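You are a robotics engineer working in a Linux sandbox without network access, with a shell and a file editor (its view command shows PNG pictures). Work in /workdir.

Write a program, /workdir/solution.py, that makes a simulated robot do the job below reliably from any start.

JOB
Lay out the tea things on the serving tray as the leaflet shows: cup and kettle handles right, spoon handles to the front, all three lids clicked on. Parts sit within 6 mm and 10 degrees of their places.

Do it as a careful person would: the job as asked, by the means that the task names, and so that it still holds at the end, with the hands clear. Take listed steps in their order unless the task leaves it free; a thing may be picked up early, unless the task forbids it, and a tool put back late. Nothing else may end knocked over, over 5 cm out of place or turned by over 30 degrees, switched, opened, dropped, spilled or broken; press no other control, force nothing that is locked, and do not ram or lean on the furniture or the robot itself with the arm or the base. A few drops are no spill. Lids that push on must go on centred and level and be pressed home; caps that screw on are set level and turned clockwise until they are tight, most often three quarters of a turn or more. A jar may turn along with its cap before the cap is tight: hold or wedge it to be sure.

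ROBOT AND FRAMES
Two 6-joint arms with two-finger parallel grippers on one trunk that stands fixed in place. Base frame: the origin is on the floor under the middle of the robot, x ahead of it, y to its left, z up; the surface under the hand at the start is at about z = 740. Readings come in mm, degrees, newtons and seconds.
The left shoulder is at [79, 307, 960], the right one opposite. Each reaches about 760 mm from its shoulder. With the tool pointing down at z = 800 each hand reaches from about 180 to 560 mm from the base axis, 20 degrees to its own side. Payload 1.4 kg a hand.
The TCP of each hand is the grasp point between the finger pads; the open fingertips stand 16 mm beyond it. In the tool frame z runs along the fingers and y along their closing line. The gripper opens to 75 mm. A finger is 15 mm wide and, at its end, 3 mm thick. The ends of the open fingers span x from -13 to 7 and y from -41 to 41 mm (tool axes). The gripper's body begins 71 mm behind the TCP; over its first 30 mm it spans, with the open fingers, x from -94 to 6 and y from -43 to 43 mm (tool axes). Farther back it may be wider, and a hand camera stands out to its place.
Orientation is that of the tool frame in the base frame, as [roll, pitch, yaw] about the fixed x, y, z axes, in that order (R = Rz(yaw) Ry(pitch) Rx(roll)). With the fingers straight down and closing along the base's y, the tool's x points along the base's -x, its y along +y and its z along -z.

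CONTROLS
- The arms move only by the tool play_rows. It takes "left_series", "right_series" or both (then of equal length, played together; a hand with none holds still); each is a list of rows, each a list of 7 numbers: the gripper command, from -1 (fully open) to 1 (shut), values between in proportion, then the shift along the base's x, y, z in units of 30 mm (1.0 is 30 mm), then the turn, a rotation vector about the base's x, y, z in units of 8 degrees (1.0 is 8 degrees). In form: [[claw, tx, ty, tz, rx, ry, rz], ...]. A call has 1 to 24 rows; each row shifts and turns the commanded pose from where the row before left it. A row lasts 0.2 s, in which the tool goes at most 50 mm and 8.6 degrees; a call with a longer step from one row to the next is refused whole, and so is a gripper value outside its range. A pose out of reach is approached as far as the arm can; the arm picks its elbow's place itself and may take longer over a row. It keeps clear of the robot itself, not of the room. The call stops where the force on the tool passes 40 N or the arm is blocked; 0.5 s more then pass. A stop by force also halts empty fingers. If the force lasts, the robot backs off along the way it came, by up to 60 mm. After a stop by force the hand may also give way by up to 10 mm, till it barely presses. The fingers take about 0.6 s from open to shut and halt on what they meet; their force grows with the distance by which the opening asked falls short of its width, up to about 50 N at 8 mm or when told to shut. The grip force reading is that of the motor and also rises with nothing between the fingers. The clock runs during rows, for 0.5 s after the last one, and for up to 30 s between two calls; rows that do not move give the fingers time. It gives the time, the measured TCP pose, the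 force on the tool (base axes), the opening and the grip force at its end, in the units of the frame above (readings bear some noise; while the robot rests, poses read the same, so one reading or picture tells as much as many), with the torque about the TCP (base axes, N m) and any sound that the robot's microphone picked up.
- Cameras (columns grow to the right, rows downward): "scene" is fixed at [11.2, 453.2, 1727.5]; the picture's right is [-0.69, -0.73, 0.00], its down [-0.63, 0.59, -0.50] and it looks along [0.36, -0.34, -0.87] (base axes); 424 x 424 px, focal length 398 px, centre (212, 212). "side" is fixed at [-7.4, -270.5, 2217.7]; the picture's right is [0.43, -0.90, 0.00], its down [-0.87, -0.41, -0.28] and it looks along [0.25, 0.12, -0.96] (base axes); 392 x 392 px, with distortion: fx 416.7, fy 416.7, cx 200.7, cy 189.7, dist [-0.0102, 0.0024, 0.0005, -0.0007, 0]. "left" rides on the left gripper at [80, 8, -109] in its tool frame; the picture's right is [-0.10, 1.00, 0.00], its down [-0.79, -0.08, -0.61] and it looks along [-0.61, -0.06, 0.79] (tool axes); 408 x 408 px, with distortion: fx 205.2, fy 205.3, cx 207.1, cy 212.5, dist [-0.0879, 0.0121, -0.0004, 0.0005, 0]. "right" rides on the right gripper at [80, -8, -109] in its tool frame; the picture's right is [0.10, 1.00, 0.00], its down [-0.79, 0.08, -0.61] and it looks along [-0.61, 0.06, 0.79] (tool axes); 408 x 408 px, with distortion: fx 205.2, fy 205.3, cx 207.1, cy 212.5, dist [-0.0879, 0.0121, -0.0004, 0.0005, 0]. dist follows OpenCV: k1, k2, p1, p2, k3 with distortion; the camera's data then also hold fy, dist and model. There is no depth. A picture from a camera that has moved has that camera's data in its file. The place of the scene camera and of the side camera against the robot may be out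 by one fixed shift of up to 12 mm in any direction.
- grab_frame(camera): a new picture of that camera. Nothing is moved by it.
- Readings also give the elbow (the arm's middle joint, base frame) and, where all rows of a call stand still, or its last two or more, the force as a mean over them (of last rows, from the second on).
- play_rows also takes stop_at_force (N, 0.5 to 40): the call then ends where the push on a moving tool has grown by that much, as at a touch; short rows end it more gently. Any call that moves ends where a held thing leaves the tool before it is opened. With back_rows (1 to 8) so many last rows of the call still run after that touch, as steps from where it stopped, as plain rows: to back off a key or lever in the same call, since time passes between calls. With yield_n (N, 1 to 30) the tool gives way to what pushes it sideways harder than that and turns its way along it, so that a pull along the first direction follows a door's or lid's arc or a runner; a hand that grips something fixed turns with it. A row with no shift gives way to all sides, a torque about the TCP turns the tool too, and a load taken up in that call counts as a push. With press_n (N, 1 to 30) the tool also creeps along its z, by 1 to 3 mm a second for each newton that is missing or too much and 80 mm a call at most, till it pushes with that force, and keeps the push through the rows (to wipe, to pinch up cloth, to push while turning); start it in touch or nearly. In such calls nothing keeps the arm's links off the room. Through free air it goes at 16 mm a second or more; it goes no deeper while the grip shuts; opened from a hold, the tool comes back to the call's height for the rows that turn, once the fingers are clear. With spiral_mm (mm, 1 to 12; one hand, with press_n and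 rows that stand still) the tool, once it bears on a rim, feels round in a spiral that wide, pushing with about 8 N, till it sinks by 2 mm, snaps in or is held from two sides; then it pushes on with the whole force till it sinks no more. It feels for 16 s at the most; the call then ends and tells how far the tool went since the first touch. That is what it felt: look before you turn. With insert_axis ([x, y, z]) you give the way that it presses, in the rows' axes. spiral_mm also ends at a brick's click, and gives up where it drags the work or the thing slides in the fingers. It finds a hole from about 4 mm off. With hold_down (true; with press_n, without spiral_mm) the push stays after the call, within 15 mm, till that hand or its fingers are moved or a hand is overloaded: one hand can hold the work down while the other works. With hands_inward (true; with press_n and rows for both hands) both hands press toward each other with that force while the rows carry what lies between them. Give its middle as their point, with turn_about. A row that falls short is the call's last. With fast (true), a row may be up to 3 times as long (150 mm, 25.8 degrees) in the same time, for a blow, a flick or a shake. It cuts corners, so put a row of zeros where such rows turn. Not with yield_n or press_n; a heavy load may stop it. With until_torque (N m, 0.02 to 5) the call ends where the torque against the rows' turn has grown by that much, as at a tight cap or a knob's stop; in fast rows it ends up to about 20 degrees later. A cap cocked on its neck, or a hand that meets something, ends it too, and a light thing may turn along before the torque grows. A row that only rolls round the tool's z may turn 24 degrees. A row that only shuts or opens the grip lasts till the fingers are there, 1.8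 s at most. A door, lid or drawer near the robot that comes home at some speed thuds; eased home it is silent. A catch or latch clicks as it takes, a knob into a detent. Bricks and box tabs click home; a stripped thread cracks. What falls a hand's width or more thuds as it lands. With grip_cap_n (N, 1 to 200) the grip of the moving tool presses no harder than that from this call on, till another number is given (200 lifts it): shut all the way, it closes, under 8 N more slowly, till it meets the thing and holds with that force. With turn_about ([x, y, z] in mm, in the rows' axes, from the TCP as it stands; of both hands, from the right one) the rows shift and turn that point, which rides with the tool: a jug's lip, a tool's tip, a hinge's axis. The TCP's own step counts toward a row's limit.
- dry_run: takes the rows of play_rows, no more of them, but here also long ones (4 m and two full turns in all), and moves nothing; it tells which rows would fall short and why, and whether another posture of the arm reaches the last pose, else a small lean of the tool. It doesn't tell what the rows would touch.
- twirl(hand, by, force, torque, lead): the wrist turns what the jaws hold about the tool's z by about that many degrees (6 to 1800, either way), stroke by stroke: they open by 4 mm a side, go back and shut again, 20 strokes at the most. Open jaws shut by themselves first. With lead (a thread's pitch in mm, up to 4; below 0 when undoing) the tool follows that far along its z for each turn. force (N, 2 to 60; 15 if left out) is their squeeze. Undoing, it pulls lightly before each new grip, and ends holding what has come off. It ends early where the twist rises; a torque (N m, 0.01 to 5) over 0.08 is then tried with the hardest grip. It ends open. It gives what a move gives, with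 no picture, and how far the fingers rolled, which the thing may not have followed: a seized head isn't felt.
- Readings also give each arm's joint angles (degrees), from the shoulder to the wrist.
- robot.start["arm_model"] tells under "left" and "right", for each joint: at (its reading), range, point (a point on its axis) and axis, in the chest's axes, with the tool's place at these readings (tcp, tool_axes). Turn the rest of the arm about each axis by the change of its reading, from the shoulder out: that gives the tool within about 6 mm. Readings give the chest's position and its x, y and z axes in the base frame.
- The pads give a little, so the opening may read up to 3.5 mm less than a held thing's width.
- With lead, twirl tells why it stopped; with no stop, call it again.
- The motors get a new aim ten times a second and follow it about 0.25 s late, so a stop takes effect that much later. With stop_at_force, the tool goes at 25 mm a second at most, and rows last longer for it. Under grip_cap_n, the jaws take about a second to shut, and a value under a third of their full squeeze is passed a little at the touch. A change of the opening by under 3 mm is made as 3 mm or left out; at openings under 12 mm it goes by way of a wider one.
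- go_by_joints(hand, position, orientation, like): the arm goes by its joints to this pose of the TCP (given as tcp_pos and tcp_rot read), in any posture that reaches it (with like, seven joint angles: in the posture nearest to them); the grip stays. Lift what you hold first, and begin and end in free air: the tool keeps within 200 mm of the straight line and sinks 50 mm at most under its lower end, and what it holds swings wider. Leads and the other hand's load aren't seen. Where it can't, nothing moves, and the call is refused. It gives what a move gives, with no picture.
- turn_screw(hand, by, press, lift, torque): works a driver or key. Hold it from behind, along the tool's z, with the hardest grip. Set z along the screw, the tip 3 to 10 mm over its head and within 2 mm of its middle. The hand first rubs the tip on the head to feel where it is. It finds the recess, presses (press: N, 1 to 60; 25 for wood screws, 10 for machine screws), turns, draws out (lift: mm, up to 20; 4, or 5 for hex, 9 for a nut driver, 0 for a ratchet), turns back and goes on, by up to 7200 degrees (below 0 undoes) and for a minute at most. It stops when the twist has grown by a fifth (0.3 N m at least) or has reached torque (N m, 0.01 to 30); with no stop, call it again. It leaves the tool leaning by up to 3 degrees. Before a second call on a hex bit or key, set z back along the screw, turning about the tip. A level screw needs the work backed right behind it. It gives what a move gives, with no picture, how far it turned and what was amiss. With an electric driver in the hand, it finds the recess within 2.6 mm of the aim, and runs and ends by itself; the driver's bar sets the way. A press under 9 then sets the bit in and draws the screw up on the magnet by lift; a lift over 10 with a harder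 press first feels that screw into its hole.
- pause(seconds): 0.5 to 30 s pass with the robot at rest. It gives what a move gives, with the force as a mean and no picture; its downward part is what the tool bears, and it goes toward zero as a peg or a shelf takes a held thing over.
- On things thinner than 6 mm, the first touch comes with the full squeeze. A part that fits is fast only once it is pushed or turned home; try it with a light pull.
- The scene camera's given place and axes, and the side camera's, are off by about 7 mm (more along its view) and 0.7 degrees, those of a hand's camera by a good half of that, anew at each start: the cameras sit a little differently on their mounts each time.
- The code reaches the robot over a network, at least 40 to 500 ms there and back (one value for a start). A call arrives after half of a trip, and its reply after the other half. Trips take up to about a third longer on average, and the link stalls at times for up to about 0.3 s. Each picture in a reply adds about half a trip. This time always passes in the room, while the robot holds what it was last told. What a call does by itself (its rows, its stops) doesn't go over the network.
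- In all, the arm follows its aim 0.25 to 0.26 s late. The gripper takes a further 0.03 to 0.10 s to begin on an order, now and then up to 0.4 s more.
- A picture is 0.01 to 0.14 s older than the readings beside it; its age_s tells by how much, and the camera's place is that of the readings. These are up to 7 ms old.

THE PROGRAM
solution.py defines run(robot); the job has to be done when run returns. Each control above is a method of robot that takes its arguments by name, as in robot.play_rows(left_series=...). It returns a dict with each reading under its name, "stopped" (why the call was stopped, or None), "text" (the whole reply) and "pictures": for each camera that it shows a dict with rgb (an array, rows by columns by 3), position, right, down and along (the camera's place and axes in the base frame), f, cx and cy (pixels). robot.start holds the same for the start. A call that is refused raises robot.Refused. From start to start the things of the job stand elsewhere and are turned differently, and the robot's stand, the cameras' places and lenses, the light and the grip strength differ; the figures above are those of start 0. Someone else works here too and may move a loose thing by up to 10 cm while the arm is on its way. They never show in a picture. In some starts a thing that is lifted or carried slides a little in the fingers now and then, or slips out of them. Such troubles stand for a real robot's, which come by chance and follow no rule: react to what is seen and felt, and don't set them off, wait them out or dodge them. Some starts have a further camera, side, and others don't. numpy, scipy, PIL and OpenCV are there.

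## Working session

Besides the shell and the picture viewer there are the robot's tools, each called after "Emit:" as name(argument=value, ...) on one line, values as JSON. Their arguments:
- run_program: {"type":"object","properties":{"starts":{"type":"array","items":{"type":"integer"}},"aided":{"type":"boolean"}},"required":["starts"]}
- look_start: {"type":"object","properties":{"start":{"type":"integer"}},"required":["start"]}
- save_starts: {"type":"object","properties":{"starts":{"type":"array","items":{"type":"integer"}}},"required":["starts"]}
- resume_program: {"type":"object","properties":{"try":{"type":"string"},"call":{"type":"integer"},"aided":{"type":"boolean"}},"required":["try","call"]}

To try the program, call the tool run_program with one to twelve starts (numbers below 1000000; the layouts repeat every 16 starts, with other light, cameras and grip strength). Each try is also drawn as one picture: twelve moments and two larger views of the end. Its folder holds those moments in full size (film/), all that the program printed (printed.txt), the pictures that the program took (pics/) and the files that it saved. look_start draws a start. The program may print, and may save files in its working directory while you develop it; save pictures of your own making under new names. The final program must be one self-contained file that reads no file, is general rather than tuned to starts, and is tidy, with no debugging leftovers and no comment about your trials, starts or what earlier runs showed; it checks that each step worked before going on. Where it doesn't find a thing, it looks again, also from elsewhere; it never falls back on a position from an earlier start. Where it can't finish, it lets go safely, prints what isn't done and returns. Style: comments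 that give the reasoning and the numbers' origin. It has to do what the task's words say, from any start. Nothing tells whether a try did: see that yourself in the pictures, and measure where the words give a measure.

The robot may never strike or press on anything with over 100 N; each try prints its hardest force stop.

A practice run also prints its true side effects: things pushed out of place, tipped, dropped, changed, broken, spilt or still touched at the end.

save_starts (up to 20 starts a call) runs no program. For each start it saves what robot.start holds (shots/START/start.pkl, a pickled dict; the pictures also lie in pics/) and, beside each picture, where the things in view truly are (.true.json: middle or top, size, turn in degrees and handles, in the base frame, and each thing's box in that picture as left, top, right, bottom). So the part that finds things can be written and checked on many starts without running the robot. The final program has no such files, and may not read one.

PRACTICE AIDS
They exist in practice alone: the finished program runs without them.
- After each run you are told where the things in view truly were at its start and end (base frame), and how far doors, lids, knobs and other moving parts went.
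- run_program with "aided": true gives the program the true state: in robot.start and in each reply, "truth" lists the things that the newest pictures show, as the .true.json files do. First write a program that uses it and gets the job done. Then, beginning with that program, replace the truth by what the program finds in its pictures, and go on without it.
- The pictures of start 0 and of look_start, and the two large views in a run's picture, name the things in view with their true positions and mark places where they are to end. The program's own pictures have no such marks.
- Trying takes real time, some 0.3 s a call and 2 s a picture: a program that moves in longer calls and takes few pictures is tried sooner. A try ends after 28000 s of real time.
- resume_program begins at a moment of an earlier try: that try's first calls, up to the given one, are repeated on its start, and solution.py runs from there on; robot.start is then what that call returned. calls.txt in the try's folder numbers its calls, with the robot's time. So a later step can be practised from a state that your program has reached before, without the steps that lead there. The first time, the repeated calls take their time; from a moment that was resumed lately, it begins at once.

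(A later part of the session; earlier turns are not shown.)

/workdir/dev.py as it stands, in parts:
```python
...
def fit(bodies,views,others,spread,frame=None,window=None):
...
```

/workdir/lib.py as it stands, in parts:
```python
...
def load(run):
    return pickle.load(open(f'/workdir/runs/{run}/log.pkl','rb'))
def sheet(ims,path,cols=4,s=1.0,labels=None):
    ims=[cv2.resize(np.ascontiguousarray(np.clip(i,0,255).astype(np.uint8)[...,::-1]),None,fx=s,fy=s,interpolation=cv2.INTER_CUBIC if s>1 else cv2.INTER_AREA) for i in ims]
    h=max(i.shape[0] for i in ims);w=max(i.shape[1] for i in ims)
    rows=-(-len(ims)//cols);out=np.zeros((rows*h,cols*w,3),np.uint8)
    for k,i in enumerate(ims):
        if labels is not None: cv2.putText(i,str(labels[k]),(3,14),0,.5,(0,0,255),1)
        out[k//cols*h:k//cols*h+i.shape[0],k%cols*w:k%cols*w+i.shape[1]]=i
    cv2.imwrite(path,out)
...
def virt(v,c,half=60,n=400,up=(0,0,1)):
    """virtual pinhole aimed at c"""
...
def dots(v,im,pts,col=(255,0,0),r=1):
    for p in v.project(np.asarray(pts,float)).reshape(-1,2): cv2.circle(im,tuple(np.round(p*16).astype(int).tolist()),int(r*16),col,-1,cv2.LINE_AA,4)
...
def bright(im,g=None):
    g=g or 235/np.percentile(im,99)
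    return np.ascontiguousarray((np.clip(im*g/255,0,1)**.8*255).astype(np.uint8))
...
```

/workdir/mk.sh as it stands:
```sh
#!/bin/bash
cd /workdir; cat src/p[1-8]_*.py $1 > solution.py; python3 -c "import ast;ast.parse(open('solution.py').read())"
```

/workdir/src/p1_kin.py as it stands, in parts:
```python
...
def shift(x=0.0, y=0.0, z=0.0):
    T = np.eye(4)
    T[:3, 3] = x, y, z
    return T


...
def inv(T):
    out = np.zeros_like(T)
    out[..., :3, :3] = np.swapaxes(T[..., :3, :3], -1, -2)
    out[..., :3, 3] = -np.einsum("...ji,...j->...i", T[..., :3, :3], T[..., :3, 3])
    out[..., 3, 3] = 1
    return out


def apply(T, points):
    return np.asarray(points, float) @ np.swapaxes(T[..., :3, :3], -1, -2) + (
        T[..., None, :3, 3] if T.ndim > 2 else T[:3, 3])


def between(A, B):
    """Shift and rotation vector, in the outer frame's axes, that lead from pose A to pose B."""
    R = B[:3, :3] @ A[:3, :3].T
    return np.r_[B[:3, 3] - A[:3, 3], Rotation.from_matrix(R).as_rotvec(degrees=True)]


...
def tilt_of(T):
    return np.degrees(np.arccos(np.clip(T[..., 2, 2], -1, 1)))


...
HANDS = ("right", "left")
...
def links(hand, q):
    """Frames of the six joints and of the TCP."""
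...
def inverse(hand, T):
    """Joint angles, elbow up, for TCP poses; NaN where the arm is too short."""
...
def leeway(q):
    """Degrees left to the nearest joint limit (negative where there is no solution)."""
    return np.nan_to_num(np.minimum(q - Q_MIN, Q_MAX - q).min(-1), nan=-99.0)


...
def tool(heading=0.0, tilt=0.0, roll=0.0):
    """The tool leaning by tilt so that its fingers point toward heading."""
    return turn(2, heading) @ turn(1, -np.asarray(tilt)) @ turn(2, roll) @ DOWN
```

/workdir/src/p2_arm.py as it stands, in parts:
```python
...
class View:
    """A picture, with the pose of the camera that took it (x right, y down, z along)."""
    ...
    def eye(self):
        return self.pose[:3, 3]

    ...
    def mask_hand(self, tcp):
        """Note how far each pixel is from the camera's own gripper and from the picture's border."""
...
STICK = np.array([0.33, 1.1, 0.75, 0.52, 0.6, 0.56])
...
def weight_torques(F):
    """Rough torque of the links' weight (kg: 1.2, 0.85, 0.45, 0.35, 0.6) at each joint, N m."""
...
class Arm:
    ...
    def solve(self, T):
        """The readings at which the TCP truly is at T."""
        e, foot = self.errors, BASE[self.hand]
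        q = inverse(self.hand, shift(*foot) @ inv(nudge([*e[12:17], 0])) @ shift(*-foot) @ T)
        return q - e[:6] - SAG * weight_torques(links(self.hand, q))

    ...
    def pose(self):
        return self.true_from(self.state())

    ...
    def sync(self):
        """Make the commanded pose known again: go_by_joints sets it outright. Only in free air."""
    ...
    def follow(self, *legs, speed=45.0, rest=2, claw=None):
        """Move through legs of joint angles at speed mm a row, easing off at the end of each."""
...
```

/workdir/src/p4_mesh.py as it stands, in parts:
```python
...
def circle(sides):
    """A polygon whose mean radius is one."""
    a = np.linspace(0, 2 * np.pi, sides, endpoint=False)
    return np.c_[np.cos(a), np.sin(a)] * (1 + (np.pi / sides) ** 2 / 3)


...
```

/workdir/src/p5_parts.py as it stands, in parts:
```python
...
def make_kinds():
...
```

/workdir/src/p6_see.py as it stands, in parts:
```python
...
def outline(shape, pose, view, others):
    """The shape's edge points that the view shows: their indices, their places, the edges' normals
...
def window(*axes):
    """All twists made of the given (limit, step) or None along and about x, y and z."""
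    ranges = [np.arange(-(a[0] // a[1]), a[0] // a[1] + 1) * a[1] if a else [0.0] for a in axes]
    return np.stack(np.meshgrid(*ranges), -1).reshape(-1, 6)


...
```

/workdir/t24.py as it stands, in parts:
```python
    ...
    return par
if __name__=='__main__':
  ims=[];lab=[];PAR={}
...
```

```bash
cd /workdir && cat runs/015_start14/log.txt
```

```text
[86 167s] survey 22
[86 167s] STAND cpu 28
[86 167s]   take stand at [605.0, -440.0, 740.0] right tilt 38 at [599, -436, 782] open 54 skew False
[88 188s]    fit v[39] stand d=[0.8, -0.4, -0.1, 0.1, 0.0, -0.7] s=0.69 n=125
[90 191s]    settle [1.1, 1.2, -3.4] -> [0.1, -0.4, -0.8, -0.3, -0.0, -0.1] in 1
[91 193s]    reached, left [-1.1, 0.7, -2.2, -0.3, 0.1, -0.1] F [0.0, -0.0, 2.0]
[93 195s]    settle [-1.1, 0.7, -2.2] -> [0.3, -0.7, -0.2, -0.7, 0.1, -0.4] in 2
[94 198s]    grip 0 gap 34.2 F 22 moved [-0.1, 0.7, -1.1]
[95 198s]    fit v[40] stand d=[0.6, -1.1, -0.0, 0.0, -0.0, -1.3] s=0.70 n=106
[95 198s]   put [378.0, 194.0, 746.0] tilt 38 at [378, 185, 787]
[99 208s]    fit v[41] stand d=[-0.5, 0.6, 0.3, -0.3, 0.3, -0.1] s=0.51 n=107
[99 208s]    fit v[41] tray d=[-0.5, 0.1, -0.6, 0.0, 0.1, -0.1] s=0.51 n=136
[106 217s]    settle [-2.4, 0.9, -2.3] -> [0.8, 1.0, 2.9, 0.1, -0.6, -0.7] in 6
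[107 218s]    reached, left [-0.0, -4.8, -3.7, -1.3, -0.0, -0.1] F [0.0, -1.0, 2.0]
[108 220s]    grip 43 gap 42.8 F 0 moved [1.0, -1.6, -1.6]
[110 222s]    fit v[42] stand d=[-2.3, 1.5, 0.7, -0.1, -0.3, -0.3] s=0.41 n=133
[110 222s]    fit v[42] tray d=[-0.7, 0.9, 0.2, 0.0, 0.0, -0.1] s=0.55 n=169
[110 222s]    stands [-1.5, 1.8, -0.1, -0.1, -0.3, -0.3]
[110 222s]  = stand TRUE [-0.7, 2.4] yaw 2.0 z [6.0, 62.0]
[110 222s] TEA cpu 29
[110 222s]   take tea tub at [481.0, -243.0, 740.0] right tilt 15 at [476, -243, 778] open 74 skew False
[112 227s]    fit v[43] tea tub d=[-0.2, 1.5, -0.2, 0.1, -0.0, -0.2] s=0.43 n=198
[119 235s]    settle [3.3, 1.2, 5.2] -> [0.6, -0.5, 0.5, -0.5, -0.2, -0.1] in 6
[120 238s]    reached, left [1.7, 1.0, 4.1, 0.2, -0.6, 0.3] F [0.0, -0.0, 2.0]
[123 241s]    settle [1.7, 1.0, 4.1] -> [1.7, 0.9, 3.5, -0.0, -0.6, 0.3] in 3
[124 244s]    grip 0 gap 51.5 F 16 moved [-0.2, 0.1, -0.4]
[125 244s]    fit v[44] tea tub d=[1.1, 0.4, -0.0, 0.0, -0.0, -0.3] s=0.42 n=140
[125 244s]   put [381.0, 100.0, 746.0] tilt 14 at [376, 100, 780]
[128 251s]    fit v[45] tea tub d=[-0.1, 0.3, -0.9, 0.2, 0.1, 0.2] s=0.50 n=139
[128 251s]    fit v[45] tray d=[-0.4, 0.1, -0.6, 0.0, -0.0, -0.0] s=0.58 n=263
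[133 257s]    settle [0.5, 0.7, 1.1] -> [0.4, 0.1, 0.6, 0.0, -0.4, 0.1] in 4
[134 259s]    reached, left [0.9, 0.5, -3.3, -0.1, -0.3, 0.1] F [1.0, 2.0, 5.0]
[135 261s]    grip 61 gap 60.5 F 0 moved [-0.4, -3.2, -8.1]
[137 263s]    fit v[46] tea tub d=[-1.1, 0.4, 1.3, 0.5, -1.0, 0.2] s=0.49 n=201
[137 263s]    fit v[46] tray d=[0.2, 0.3, 0.3, 0.0, -0.0, 0.0] s=0.58 n=275
[137 263s]    stands [-1.3, 1.0, 0.3, 0.5, -1.0, 0.2]
[137 263s]  = tea TRUE [1.8, 1.0] yaw 0.0 z [6.0, 46.0]
[137 263s] SUGAR cpu 29
[137 263s]   take sugar tub at [468.0, -322.0, 740.0] right tilt 15 at [463, -321, 778] open 74 skew False
[139 267s]    fit v[47] sugar tub d=[-0.4, 1.1, 0.9, 0.1, 0.0, -0.2] s=0.51 n=201
[146 276s]    settle [4.6, 2.1, 3.7] -> [-0.4, 0.3, -0.2, -1.0, 0.5, 0.4] in 6
[147 278s]    reached, left [2.7, 1.2, 1.4, 0.0, -0.6, 0.1] F [-0.0, -1.0, 2.0]
[150 282s]    settle [2.7, 1.2, 1.4] -> [0.8, -0.6, 1.2, -0.3, -0.2, -0.2] in 3
[151 285s]    grip 0 gap 51.5 F 16 moved [-0.0, -0.6, -0.1]
[152 285s]    fit v[48] sugar tub d=[-0.2, 0.3, -0.1, -0.0, -0.0, -0.1] s=0.46 n=143
[152 285s]   put [384.0, 22.0, 746.0] tilt 15 at [380, 22, 783]
[155 292s]    fit v[49] sugar tub d=[-0.1, 0.6, -0.8, -0.2, 0.0, -0.1] s=0.50 n=145
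[155 292s]    fit v[49] tray d=[0.6, -1.0, -0.9, -0.0, -0.0, -0.2] s=0.60 n=315
[162 300s]    settle [1.0, 3.7, 1.7] -> [-0.3, 0.5, 1.4, -1.1, -0.4, -0.6] in 6
[163 302s]    reached, left [0.8, -2.8, -4.2, -0.5, -0.2, 0.1] F [-3.0, -3.0, 3.0]
[164 304s]    grip 61 gap 60.5 F 0 moved [2.4, 0.6, -1.4]
[166 306s]    fit v[50] sugar tub d=[1.5, -1.2, 1.5, 0.6, 0.1, -0.4] s=0.51 n=202
[166 306s]    fit v[50] tray d=[0.5, 0.2, 0.2, -0.1, -0.0, -0.1] s=0.59 n=354
[166 306s]    stands [0.3, -1.2, 0.5, 0.6, 0.0, -0.5]
[166 306s]  = sugar TRUE [-0.0, 4.3] yaw 0.0 z [6.0, 46.0]
[166 306s] KETTLE cpu 30
[166 306s]   take kettle at [491.0, 515.0, 745.0] left tilt 28 at [471, 480, 879] open 30 skew False
[169 313s]    fit v[51] kettle d=[1.1, -1.7, -0.3, -0.2, 0.1, 0.4] s=0.63 n=136
[171 316s]    settle [0.8, -0.5, -0.6] -> [0.6, -0.1, -0.7, 0.2, 0.1, -0.1] in 1
[172 318s]    reached, left [-0.0, -0.5, -2.3, 0.1, 0.3, 0.0] F [-0.0, 1.0, 2.0]
[174 321s]    settle [-0.0, -0.5, -2.3] -> [0.7, 0.7, 0.4, 0.2, -0.0, 0.3] in 2
[175 323s]    grip 0 gap 4.3 F 55 moved [-3.7, -8.4, 1.2]
[176 323s]    fit v[52] kettle d=[2.4, -4.2, 0.1, 0.1, -0.0, -2.1] s=0.26 n=141
[176 323s]   put [374.0, -96.0, 746.0] tilt 29 at [342, -116, 881]
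[180 332s]    fit v[53] kettle d=[0.1, -0.2, 0.2, -0.5, 0.4, 0.3] s=0.21 n=165
[180 332s]    fit v[53] tray d=[1.0, -0.3, -0.1, -0.0, -0.0, 0.0] s=0.48 n=207
[187 341s]    settle [6.5, -1.6, 2.6] -> [1.5, -1.6, 1.6, -0.7, 0.0, -0.1] in 6
[188 343s]    reached, left [5.1, 1.0, -2.8, 0.2, -0.8, 0.7] F [-1.0, 1.0, -0.0]
[189 344s]    grip 15 gap 15.5 F 0 moved [5.7, -3.3, 1.8]
[191 347s]    fit v[54] kettle d=[-3.9, 0.9, 0.0, -0.4, 0.8, 5.1] s=0.46 n=160
[191 347s]    fit v[54] tray d=[0.4, -0.3, -0.0, -0.0, -0.0, -0.0] s=0.51 n=161
[191 347s]    stands [-3.9, 1.5, -0.1, -0.4, 0.8, 5.1]
[191 347s]  = kettle TRUE [-7.6, 1.8] yaw 5.0 z [4.0, 143.0]
```

View /workdir/runs/015_start14/film.png

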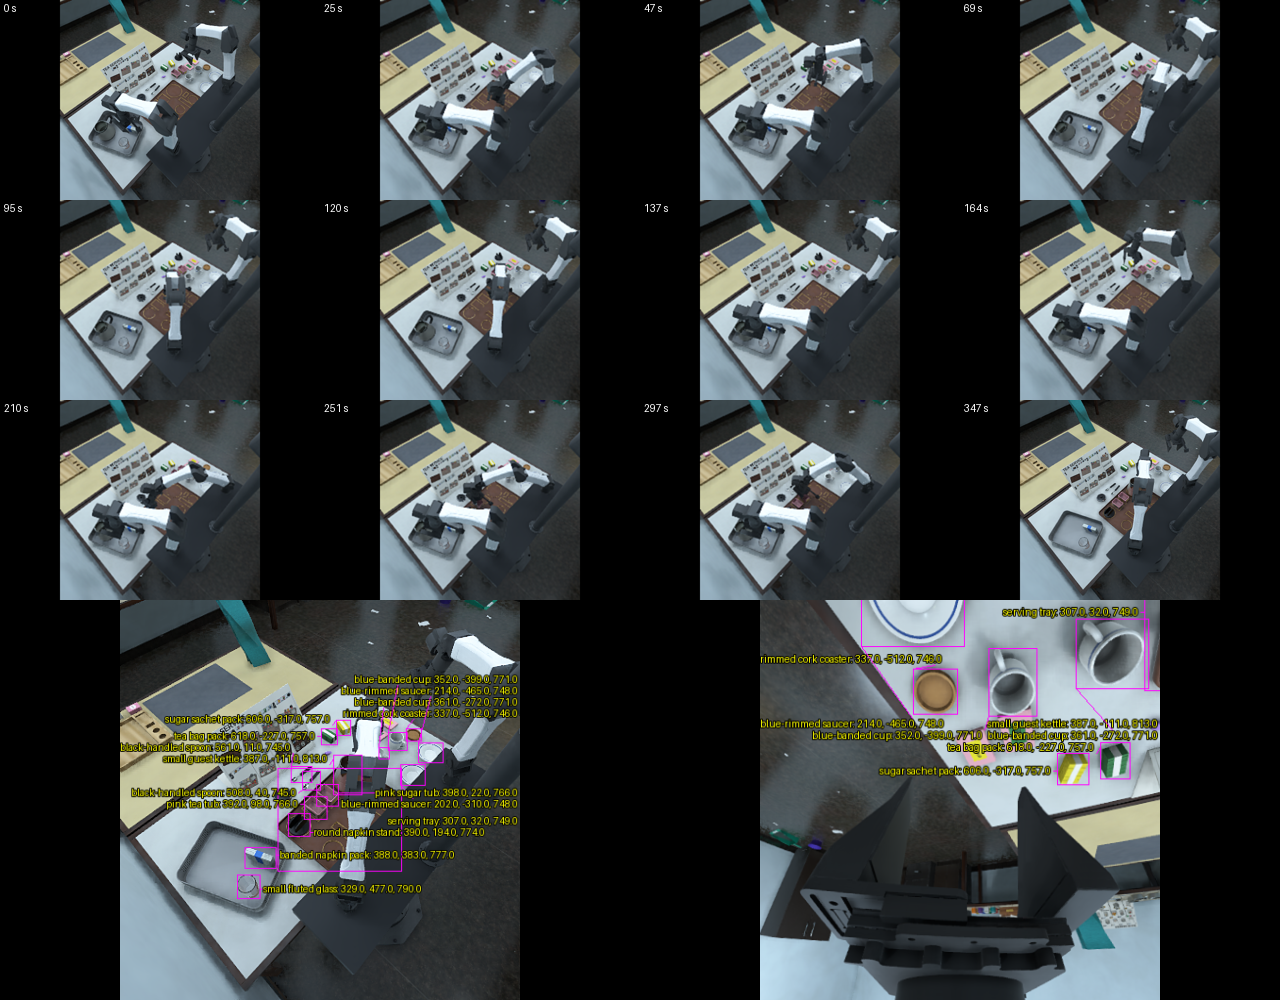

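```bash
cd /workdir && cat > show.py <<'E'
"""show.py run view[:fit][:half] ... -> v/a.png ; fit index default 0; 'r' = raw picture"""
from lib import *
K=make_kinds();d=load(sys.argv[1]);ims=[];lab=[]
def view_of(d,i):
    l=d['log'][i];v=View(dict(l['pic'],rgb=l['rgb']),l['pose'],l['gap']);v.tcp=l['tcp'];v.mask_hand(v.tcp);return v
for a in sys.argv[2:]:
    p=a.split(':');i=int(p[0]);v=view_of(d,i);l=d['log'][i]
    if len(p)>1 and p[1]=='r' or not l['fits']: ims.append(bright(v.rgb));lab.append(a);continue
    f=l['fits'][int(p[1]) if len(p)>1 and p[1] else 0];sh=K[f['bodies'][0][0]].shape
    w=virt(v,apply(f['pose'],sh.middle),float(p[2]) if len(p)>2 else sh.radius*1.15,408,up=-v.pose[:3,1]);im=bright(w.rgb)
    _,pts,_,_=outline(sh,f['pose'],v,[(K[n].shape,P) for n,P in f['others']]);dots(w,im,pts,(255,0,0),.8);ims.append(im);lab.append(f"{a} {f['score']:.2f}")
sheet(ims,'v/a.png',min(len(ims),3 if len(ims)!=4 and len(ims)<7 else 4),1,lab)
E
python3 show.py 015_start14 51 52 53 54 52:r 53:r
```

```text
(no output)
```

View /workdir/v/a.png

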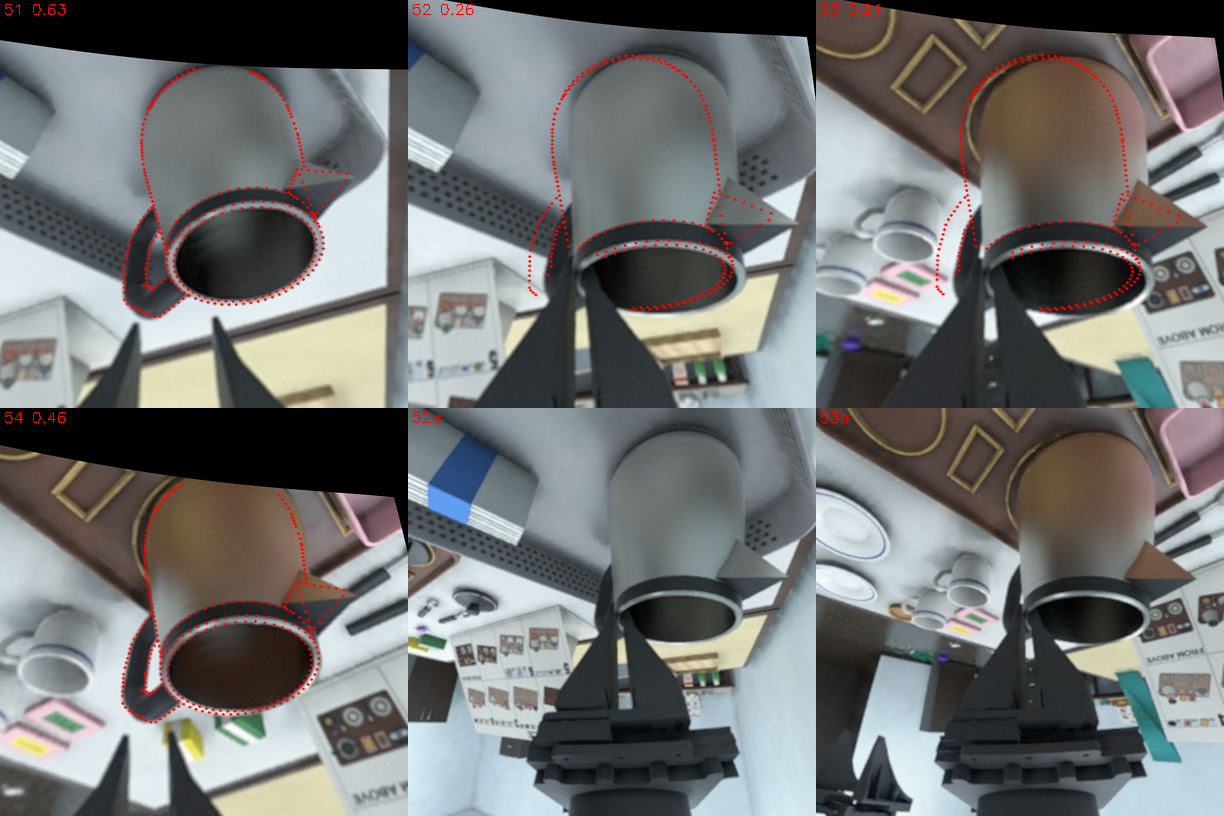

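```bash
cd /workdir && cat > t46.py <<'E'
from lib import *
K=make_kinds();d=load('015_start14');ims=[]
def view_of(d,i):
    l=d['log'][i];v=View(dict(l['pic'],rgb=l['rgb']),l['pose'],l['gap']);v.tcp=l['tcp'];v.mask_hand(v.tcp);return v
sh=K['kettle'].shape
f0=d['log'][52]['fits'][0];held0=inv(d['log'][52]['tcp'])@f0['bodies'][0][1]
for i in (52,53):
    v=view_of(d,i);f=d['log'][i]['fits'][0];oth=[(K[n].shape,P) for n,P in f['others']];F=v.tcp@shift(-3,0,8);P=v.tcp@held0
    for it in range(2):
        P,s,n=fit([(sh,P)],[v],oth,np.array([3,2,3,8,6,6]),F,window((3,1.5),(3,1.5),None,(12,1.5),(4,2),(9,3)))
        print(i,np.round(between(np.eye(4),inv(F)@P@inv(v.tcp@held0)@F),1),s,'tilt',tilt_of(P),np.round(P[:3,3],1),np.round(apply(inv(P),apply(v.tcp,(-3,0,8))),1))
    w=virt(v,apply(P,sh.middle),120,500,up=-v.pose[:3,1]);im=bright(w.rgb);dots(w,im,outline(sh,P,v,oth)[1],(255,0,0),.8);ims.append(im)
sheet(ims,'v/a.png',2)
print(np.round(d['log'][51]['fits'][0]['pose'][:3,3],1),[t for t in d['log'][52]['truth'] if 'kettle' in t['name']],[t['foot_top_z'] for t in d['log'][51]['truth'] if 'kettle' in t['name']])
E
python3 t46.py
```

```text
52 [-1.4 -1.5 -0.3 -6.7 -0.9 -0. ] 0.6492212391129015 tilt 6.012554996814097 [489.4 514.8 750.2] [ 26.3 -28.4 129.1]
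52 [-1.4 -1.6 -0.4 -6.8 -0.9 -0.1] 0.6531004707775545 tilt 5.98939161857135 [489.4 514.7 750.3] [ 26.3 -28.4 129. ]
53 [-1.3 -1.5 -0.2 -7.4 -1.2  0.6] 0.5111089460344435 tilt 6.219093137295149 [368.4 -77.4 772.2] [ 26.3 -28.4 129.2]
53 [-1.3 -1.6 -0.2 -7.4 -1.2  0.6] 0.5112060295751988 tilt 6.219434992651865 [368.4 -77.4 772.2] [ 26.2 -28.3 129.2]
[489.6 513.3 744.3] [{'name': 'small guest kettle', 'centre': [504.0, 491.0, 814.0], 'size': [175.0, 120.0, 132.0], 'yaw': -63.0, 'tilt': 6, 'foot_top_z': [738.0, 890.0], 'handles': [[539.0, 422.0, 819.0]]}] [[744.0, 876.0]]
```

View /workdir/v/a.png

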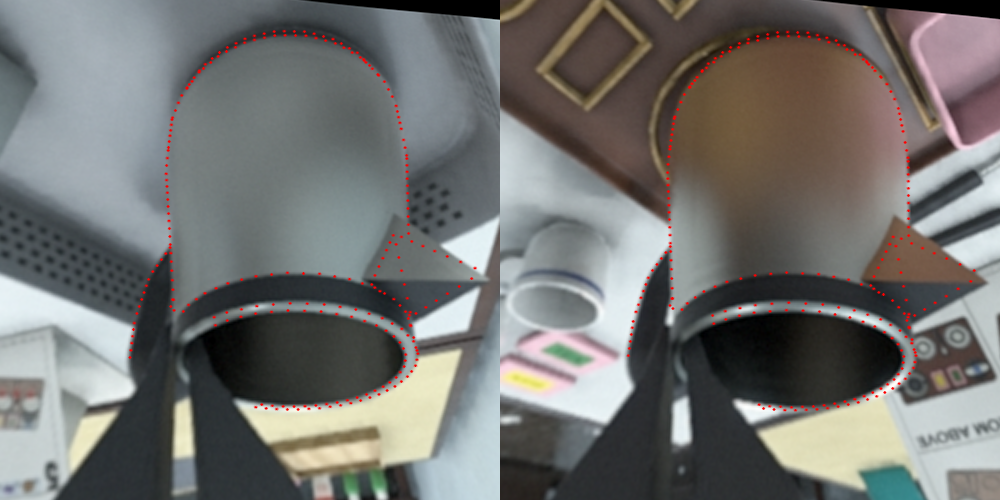

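```bash
cd /workdir && ls runs | head -12 | tr '\n' ' '; cat ex2.py | cut -c1-220 | head -40; echo ....; cat ex3.py | cut -c1-200 | head -30
```

```text
002_start6 003_start0 004_start0 005_start12 005_start16 005_start5 005_start7 006_start12 006_start16 006_start5 006_start7 007_start1 import pickle, time
def run(robot):
    log=[('start',robot.start)]
    def rec(tag,r,**k):
        r=dict(r);r.update(k);log.append((tag,r)); return r
    cmd={}
    def go(h,p,R):
        try:
            r=rec('go',robot.go_by_joints(hand=h,position=list(map(float,p)),orientation=eul(R)),h=h,qc=ik(h,np.array(p),R)); cmd[h]=(np.array(p,float),R)
            return r
        except robot.Refused as e: print('refused',e)
    def rows(h,p,R,n=1,still=0,g=-1,tag='rows',**k):
        d=np.r_[(p-cmd[h][0])/30,Ro.from_matrix(R@cmd[h][1].T).as_rotvec(degrees=True)/8]
        n=max(n,int(np.ceil(np.linalg.norm(d[:3])/1.5)),int(np.ceil(np.linalg.norm(d[3:]))))
        r=robot.play_rows(**{h+'_series':[[g]+list(map(float,d/n))]*n+[[g,0,0,0,0,0,0]]*still},**k)
        cmd[h]=(np.array(p,float),R)
        return rec(tag,r,h=h,qc=ik(h,p,R))
    def pause(h,s,tag='pause'): return rec(tag,robot.pause(seconds=s),h=h,qc=ik(h,*cmd[h]))
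    T={t['name']:t for t in robot.start['truth']};tc=np.array(T['serving tray']['centre'])
    go('left',[330,400,1020],tool(0,15))
    h='right'
    go(h,[400,-150,950],tool());pause(h,.5);pause(h,.5);pause(h,2)
    q0=ik(h,*cmd[h])
    q=q0.copy()
    for st in [1]*4+[-1]*8+[1]*4:
        q=q+st*np.array([.6,.6,-.6,1.5,1.5,2]);rows(h,*fk(h,q),tag='step');pause(h,.5,'step2')
    pause(h,3,'step2')
    rng=np.random.default_rng(int(tc[0]))
    for h in ['right','left']:
        k=0
        while k<26:
            wide=k>=16
            p=rng.uniform([260,-200,800],[560,300,1000]);R=tool(rng.uniform(-90,90),rng.uniform(-25,50 if wide else 25),rng.uniform(-180,180))
            c=p+R@[80,0,-109]; look=R@np.array([-.35,0,.94]); g=c+look*(745-c[2])/look[2]
            if not ok(ik(h,p,R),4) or c[0]<240 or c[2]<900 or p[2]<860 or look[2]>-.6 or abs(g[0]-tc[0])>100 or abs(g[1]-tc[1])>150 or abs(p[1]-tc[1])>200 or (p-200*R[:,2])[0]<230: continue
            if go(h,p,R): pause(h,1,'pre');rec('cal',robot.grab_frame(camera=h))
            k+=1
        go(h,[330,400 if h=='left' else -350,1020],tool(0,15))
    h='right'
    go(h,[tc[0]+0,tc[1]-60,850],tool(30));p,R=cmd[h]
....

import pickle, time
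def run(robot):
    log=[];t0=time.process_time()
    arms={h:Arm(robot,h) for h in HANDS}
    def at(h,p,R): T=R.copy();T[:3,3]=p;return arms[h].solve(T)
    def park(h): arms[h].follow([at(h,[290,450 if h=='left' else -450,1020],tool(30 if h=='left' else -30,15))],speed=80)
    def snap(a,tag,**k):
        v=a.look();log.append(dict(tag=tag,h=a.hand,rgb=v.rgb.astype(np.uint8),pose=v.pose,state=v.state,gap=v.gap,other=arms['left' if a.hand=='right' else 'right'].state(),pic=dict(f=v.focal[0],fy=v
    for h in HANDS: arms[h].sync()
    park('left')
    tray=stood(330,50,TABLE,-90);S=[]
    rng=np.random.default_rng(int(robot.start['left_tcp_pos'][0]*10))
    def safe(h,T,q,zmin):
        c=apply(T,[[80,0,-109],[0,0,16],[-94,0,-71],[-44,0,-166]])
        return leeway(q)>4 and c[:,0].min()>215 and c[:,2].min()>zmin and not np.any((c[:,1]>-300)&(c[:,0]>545+(c[:,2]-740)*.53))and c[:,1].max()<570
    def pick(h,target,zmin,d,tilt,head=180):
        for k in range(4000):
            R=tool(rng.uniform(-head,head),rng.uniform(*tilt),rng.uniform(-180,180))
            if k>2000: d=(d[0],d[1]+.2);R=tool(rng.uniform(-40,40),rng.uniform(0,50),rng.uniform(-90,90))
            T=R.copy();T[:3,3]=target-R[:3,:3]@(np.array([80,0,-109])+unit(np.array([-.33,0,.94])+rng.normal(size=3)*.08)*rng.uniform(*d))
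            q=arms[h].solve(T)
            if safe(h,T,q,zmin) and (T[:3,:3]@[-.33,0,.94])[2]<-.45: return q
    def goto(a,q):
        mid=[]
        for x in (a.q,q):
            T=a.true(x);x=x.copy()
            while a.true(x)[2,3]<930: x[1]-=2;x[2]-=1.;x[3]=min(x[3]+3,-8)
            mid.append(x)
        a.follow(mid+[q] if abs(q-a.q)[:2].max()>8 or a.hand=='left' else [q],speed=85,rest=3)
```

```bash
cd /workdir && cat > ex8.py <<'E'

import pickle
def run(robot):
    arms={h:Arm(robot,h) for h in HANDS};log=[]
    for a in arms.values(): a.sync()
    a=arms['left'];a.follow([a.solve(shift(300,440,1010)@tool(30,18))],speed=60)
    a=arms['right'];rng=np.random.default_rng(1)
    def play(tag,aims,rest):
        q0,a0=a.q,a.aim;a.play(aims,rest);log.append((tag,a0,q0,a.aim.copy(),a.q.copy(),inverse('right',a.reading),a.force))
    a.follow([a.solve(shift(380,-20,860)@tool(20,20))],speed=50)
    S=np.array([.5,1,1,1,1,1])*.12
    for sg in [1]*22+[-1]*36+[1]*28: play('ramp',[a.aim+sg*S],1)
    for k in range(4): play('rest',[],4)
    for k in range(10):
        c=a.aim+rng.normal(size=6)*.4
        amp=np.linspace(1.6,.6,11);seq=[c+STICK*m*(-1)**i for i,m in enumerate(amp) for _ in (0,1)]
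        play('dither',seq+[c],1)
    for k in range(24):
        T=shift(*rng.uniform((280,-300,900),(480,100,950)))@tool(rng.uniform(-20,50),rng.uniform(0,45))
        if leeway(a.solve(T))<5 or leeway(a.solve(shift(z=-45)@T))<5: continue
        play('far',np.linspace(a.aim,a.solve(T),9)[1:],2)
        for d,n in ((-25,3),(-35,3),(-41,2),(-45,2),(-43,1),(-40,1)):
            play(f'down{d}',np.linspace(a.aim,a.solve(shift(z=d)@T),n+1)[1:],1)
    pickle.dump(log,open('log.pkl','wb'))
E
./mk.sh ex8.py
```

```text
(no output)
```

Emit:
run_program(starts=[14,3], aided=true)

```text
start 14: the program ran to its end; ended at 401 s after 258 calls; force stops 0; side effects: none; picture: runs/016_start14/film.png
truly, at the start (base frame, mm): serving tray middle [307.0, 32.0, 749.0], turned -88.0 degrees; small guest kettle middle [507.0, 495.0, 810.0], turned -66.0 degrees; small fluted glass middle [329.0, 477.0, 790.0], turned -66.0 degrees; banded napkin pack middle [388.0, 383.0, 777.0], turned 24.0 degrees; rimmed cork coaster middle [337.0, -512.0, 746.0], turned 180.0 degrees; round napkin stand middle [616.0, -438.0, 768.0], turned 153.0 degrees; blue-rimmed saucer middle [202.0, -310.0, 748.0], turned -89.0 degrees; blue-banded cup middle [361.0, -272.0, 771.0], turned -149.0 degrees; black-handled spoon middle [508.0, 4.0, 745.0], turned 8.0 degrees; blue-rimmed saucer middle [214.0, -465.0, 748.0], turned -93.0 degrees; blue-banded cup middle [352.0, -399.0, 771.0], turned -176.0 degrees; black-handled spoon middle [561.0, 11.0, 745.0], turned -2.0 degrees; pink tea tub middle [492.0, -242.0, 760.0], turned -88.0 degrees; tea bag pack middle [618.0, -227.0, 757.0], turned 92.0 degrees; pink sugar tub middle [479.0, -321.0, 760.0], turned -97.0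 degrees; sugar sachet pack middle [606.0, -317.0, 757.0], turned -110.0 degrees
truly, at the end (base frame, mm): serving tray middle [307.0, 32.0, 749.0], turned -88.0 degrees; small guest kettle middle [507.0, 495.0, 810.0], turned -66.0 degrees; small fluted glass middle [329.0, 477.0, 790.0], turned -66.0 degrees; banded napkin pack middle [388.0, 383.0, 777.0], turned 24.0 degrees; rimmed cork coaster middle [337.0, -512.0, 746.0], turned 180.0 degrees; round napkin stand middle [616.0, -438.0, 768.0], turned 153.0 degrees; blue-rimmed saucer middle [202.0, -310.0, 748.0], turned -89.0 degrees; blue-banded cup middle [361.0, -272.0, 771.0], turned -149.0 degrees; black-handled spoon middle [508.0, 4.0, 745.0], turned 8.0 degrees; blue-rimmed saucer middle [214.0, -465.0, 748.0], turned -93.0 degrees; blue-banded cup middle [352.0, -399.0, 771.0], turned -176.0 degrees; black-handled spoon middle [561.0, 11.0, 745.0], turned -2.0 degrees; pink tea tub middle [492.0, -242.0, 760.0], turned -88.0 degrees; tea bag pack middle [618.0, -227.0, 757.0], turned 92.0 degrees; pink sugar tub middle [479.0, -321.0, 760.0], turned -97.0 degrees; sugar sachet pack middle [606.0, -317.0, 757.0], turned -110.0 degrees

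start 3: the program ran to its end; ended at 430 s after 258 calls; force stops 0; side effects: none; picture: runs/016_start3/film.png
truly, at the start (base frame, mm): serving tray middle [302.0, 45.0, 749.0], turned -90.0 degrees; small guest kettle middle [458.0, 501.0, 810.0], turned -81.0 degrees; small fluted glass middle [281.0, 530.0, 790.0], turned -81.0 degrees; banded napkin pack middle [314.0, 423.0, 777.0], turned 9.0 degrees; rimmed cork coaster middle [377.0, -518.0, 746.0], turned 113.0 degrees; round napkin stand middle [635.0, -523.0, 768.0], turned -14.0 degrees; blue-rimmed saucer middle [209.0, -308.0, 748.0], turned -85.0 degrees; blue-banded cup middle [354.0, -266.0, 771.0], turned -150.0 degrees; black-handled spoon middle [518.0, 47.0, 745.0], turned 1.0 degrees; blue-rimmed saucer middle [200.0, -512.0, 748.0], turned -178.0 degrees; blue-banded cup middle [367.0, -404.0, 771.0], turned 175.0 degrees; black-handled spoon middle [566.0, 29.0, 745.0], turned 0.0 degrees; pink tea tub middle [480.0, -283.0, 760.0], turned -92.0 degrees; tea bag pack middle [778.0, -351.0, 757.0], turned 6.0 degrees; pink sugar tub middle [555.0, -168.0, 760.0], turned 6.0 degrees; sugar sachet pack middle [715.0, -249.0, 757.0], turned 158.0 degrees
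truly, at the end (base frame, mm): serving tray middle [302.0, 45.0, 749.0], turned -90.0 degrees; small guest kettle middle [458.0, 501.0, 810.0], turned -81.0 degrees; small fluted glass middle [281.0, 530.0, 790.0], turned -81.0 degrees; banded napkin pack middle [314.0, 423.0, 777.0], turned 9.0 degrees; rimmed cork coaster middle [377.0, -518.0, 746.0], turned 113.0 degrees; round napkin stand middle [635.0, -523.0, 768.0], turned -14.0 degrees; blue-rimmed saucer middle [209.0, -308.0, 748.0], turned -85.0 degrees; blue-banded cup middle [354.0, -266.0, 771.0], turned -150.0 degrees; black-handled spoon middle [518.0, 47.0, 745.0], turned 1.0 degrees; blue-rimmed saucer middle [200.0, -512.0, 748.0], turned -178.0 degrees; blue-banded cup middle [367.0, -404.0, 771.0], turned 175.0 degrees; black-handled spoon middle [566.0, 29.0, 745.0], turned 0.0 degrees; pink tea tub middle [480.0, -283.0, 760.0], turned -92.0 degrees; tea bag pack middle [778.0, -351.0, 757.0], turned 6.0 degrees; pink sugar tub middle [555.0, -168.0, 760.0], turned 6.0 degrees; sugar sachet pack middle [715.0, -249.0, 757.0], turned 158.0 degrees
```

```bash
cd /workdir && python3 -c "import matplotlib" 2>&1; cat > t47.py <<'E'
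from lib import *
def plot(series,w=260,h=230,title=''):
    im=np.full((h,w,3),255,np.uint8);X=np.concatenate([s[0] for s in series]);Y=np.concatenate([s[1] for s in series])
    x0,x1,y0,y1=X.min(),X.max(),Y.min(),Y.max()
    for x,y,c,ln in series:
        P=np.c_[(x-x0)/(x1-x0+1e-9)*(w-20)+10,h-10-(y-y0)/(y1-y0+1e-9)*(h-36)].astype(np.int32)
        if ln: cv2.polylines(im,[P],False,c,1)
        for p in P: cv2.circle(im,tuple(p.tolist()),1 if ln else 2,c,-1)
    cv2.putText(im,f'{title} x{x0:.1f}..{x1:.1f} y{y0:.2f}..{y1:.2f}',(2,12),0,.38,(0,0,0));return im
if __name__=='__main__':
  ims=[]
  for r in ('016_start14','016_start3'):
    d=load(r);T=np.array([l[0] for l in d]);a0,q0,a,q,qi=[np.array([l[k] for l in d]) for k in range(1,6)]
    m=T=='ramp'
    ims+=[plot([(a[m,j]-a[m,j][0],qi[m,j]-a[m,j][0],(200,0,0),1)],title=f'j{j+1}') for j in range(6)]
    tau=weight_torques(links('right',q));dq=q-q0
    big=np.array([t.startswith('down') for t in T]);far=T=='far'
    ims+=[plot([(abs(tau[s,j]) if j in(1,2,3,4) else q[s,j],(a-qi)[s,j],c,0) for s,c in ((big&(dq[:,j]>.25),(200,0,0)),(big&(dq[:,j]<-.25),(0,0,200)),(far&(abs(dq[:,j])>2),(0,160,0))) if s.any()],title=f'j{j+1}') for j in range(6)]
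    print(np.round((a-qi)[T=='dither'],2)[:6],'\nsd',np.round((a-qi)[T=='dither'].std(0),2),'rest',np.round(qi[T=='rest'][-1]-qi[T=='rest'][0],2),'q-qi',np.round((q-qi).std(0),3))
  sheet(ims,'v/a.png',6)
E
python3 t47.py
```

```text
Traceback (most recent call last):
  File "<string>", line 1, in <module>
    import matplotlib
ModuleNotFoundError: No module named 'matplotlib'
[[-0.1   0.12 -0.42 -0.23  0.12  0.06]
 [-0.03 -0.   -0.25 -0.17  0.02  0.03]
 [-0.02  0.02 -0.56 -0.18  0.16 -0.11]
 [-0.21 -0.33  0.06 -0.2   0.04 -0.04]
 [-0.23  0.26 -0.16 -0.04 -0.12 -0.21]
 [-0.12  0.33 -0.15 -0.1  -0.04 -0.1 ]] 
sd [0.08 0.23 0.26 0.11 0.09 0.1 ] rest [ 0.03  0.03  0.12 -0.06 -0.06 -0.06] q-qi [0.035 0.045 0.061 0.062 0.048 0.046]
[[-0.02 -0.03 -0.38  0.06 -0.03 -0.06]
 [ 0.01 -0.36 -0.36  0.34  0.05 -0.06]
 [-0.1  -0.46 -0.07  0.    0.03 -0.1 ]
 [ 0.   -0.22 -0.07  0.06 -0.   -0.02]
 [-0.02 -0.16  0.26  0.02 -0.11  0.1 ]
 [-0.08 -0.16 -0.44  0.11  0.08 -0.03]] 
sd [0.05 0.2  0.26 0.2  0.07 0.09] rest [ 0.03  0.03  0.02  0.05 -0.03  0.04] q-qi [0.035 0.049 0.067 0.066 0.046 0.047]
```

View /workdir/v/a.png

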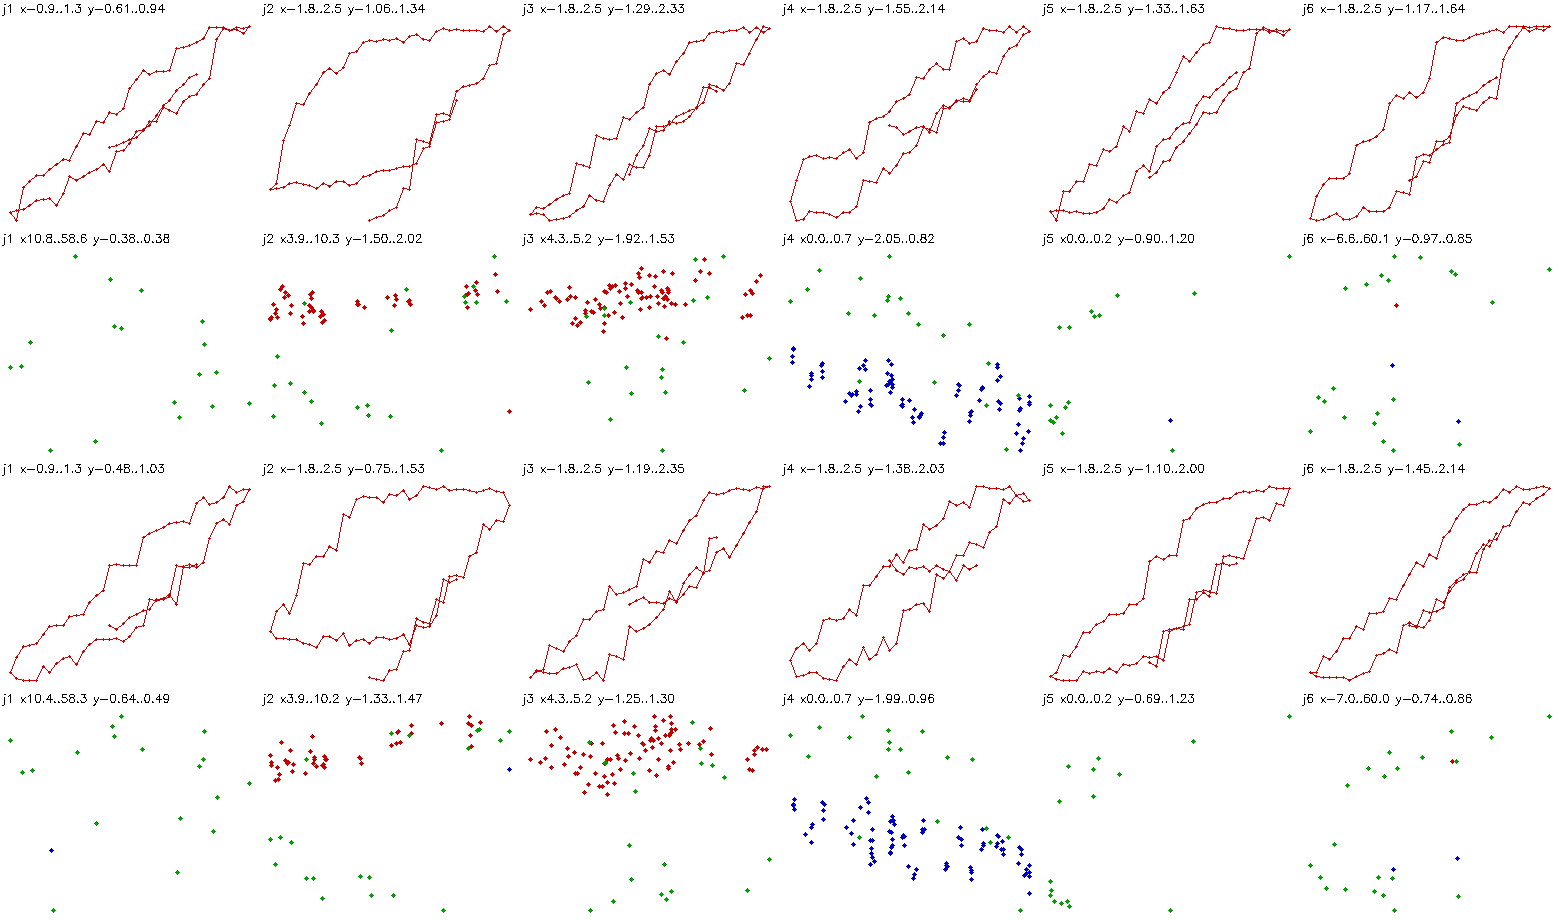

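```bash
cd /workdir && cat > t48.py <<'E'
from t47 import *
for r in ('016_start14','016_start3'):
    d=load(r);T=np.array([l[0] for l in d]);a0,q0,a,q,qi=[np.array([l[k] for l in d]) for k in range(1,6)]
    qq=(q+qi)/2;tau=weight_torques(links('right',q));dq=np.diff(qq,axis=0,prepend=qq[:1])
    for j in range(6):
        w=np.sign(dq[:,j]);m=(abs(dq[:,j])>.3)&(T!='dither')&(T!='ramp')
        # ramp: sliding parts
        idx=np.arange(len(T));da=np.sign((a-a0)[:,j]);sl=((idx>16)&(idx<22))|((idx>44)&(idx<58))|((idx>80)&(idx<86))
        w=np.where(sl,da,w);m|=sl
        y=(a-qq)[m,j];t=tau[m,j];X=np.c_[w[m],w[m]*abs(t),t,np.ones(m.sum())]
        if j in(0,5): X=X[:,[0,3]]
        c=np.linalg.lstsq(X,y,rcond=None)[0];res=y-X@c;o=f'{r[4:]} j{j+1} n={m.sum()} c={np.round(c,2)} sd={res.std():.2f}'
        for it in range(2):
            best=[]
            for N in np.arange(4,1200,.5):
                ph=np.radians(qq[m,j])*N;Z=np.c_[X,np.cos(ph),np.sin(ph)];cc=np.linalg.lstsq(Z,y,rcond=None)[0];best.append(((y-Z@cc).std(),N,np.hypot(*cc[-2:])))
            s,N,A=min(best);o+=f' | N={N} A={A:.2f} sd={s:.2f}';ph=np.radians(qq[m,j])*N;X=np.c_[X,np.cos(ph),np.sin(ph)]
        print(o)
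E
OMP_NUM_THREADS=1 python3 t48.py
```

```text
start14 j1 n=44 c=[ 0.19 -0.05] sd=0.16 | N=152.5 A=0.17 sd=0.12 | N=470.0 A=0.10 sd=0.09
start14 j2 n=89 c=[ 0.17  0.14 -0.12  0.86] sd=0.29 | N=717.5 A=0.16 sd=0.28 | N=795.0 A=0.15 sd=0.26
start14 j3 n=132 c=[-1.07  0.37  0.29 -1.3 ] sd=0.30 | N=426.5 A=0.16 sd=0.27 | N=629.0 A=0.12 sd=0.26
start14 j4 n=132 c=[ 0.67  0.07 -0.9  -0.11] sd=0.32 | N=722.5 A=0.17 sd=0.30 | N=463.5 A=0.14 sd=0.29
start14 j5 n=45 c=[ 0.47  2.62 -0.17  0.03] sd=0.13 | N=362.0 A=0.09 sd=0.11 | N=974.0 A=0.08 sd=0.10
start14 j6 n=47 c=[ 0.66 -0.04] sd=0.16 | N=528.0 A=0.13 sd=0.14 | N=150.0 A=0.13 sd=0.12
start3 j1 n=46 c=[ 0.26 -0.04] sd=0.22 | N=165.0 A=0.17 sd=0.18 | N=221.0 A=0.19 sd=0.15
start3 j2 n=86 c=[ 0.2   0.12 -0.03  0.18] sd=0.31 | N=4.0 A=0.67 sd=0.27 | N=8.5 A=0.32 sd=0.25
start3 j3 n=133 c=[-0.34  0.24  0.2  -0.94] sd=0.25 | N=4.0 A=0.17 sd=0.22 | N=9.5 A=0.11 sd=0.21
start3 j4 n=132 c=[ 0.67  0.01 -1.07  0.19] sd=0.26 | N=532.0 A=0.14 sd=0.24 | N=81.0 A=0.12 sd=0.23
start3 j5 n=44 c=[ 0.53  2.39 -0.8  -0.04] sd=0.11 | N=264.0 A=0.07 sd=0.10 | N=159.0 A=0.06 sd=0.10
start3 j6 n=47 c=[0.44 0.  ] sd=0.13 | N=55.0 A=0.11 sd=0.11 | N=130.0 A=0.09 sd=0.10
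```

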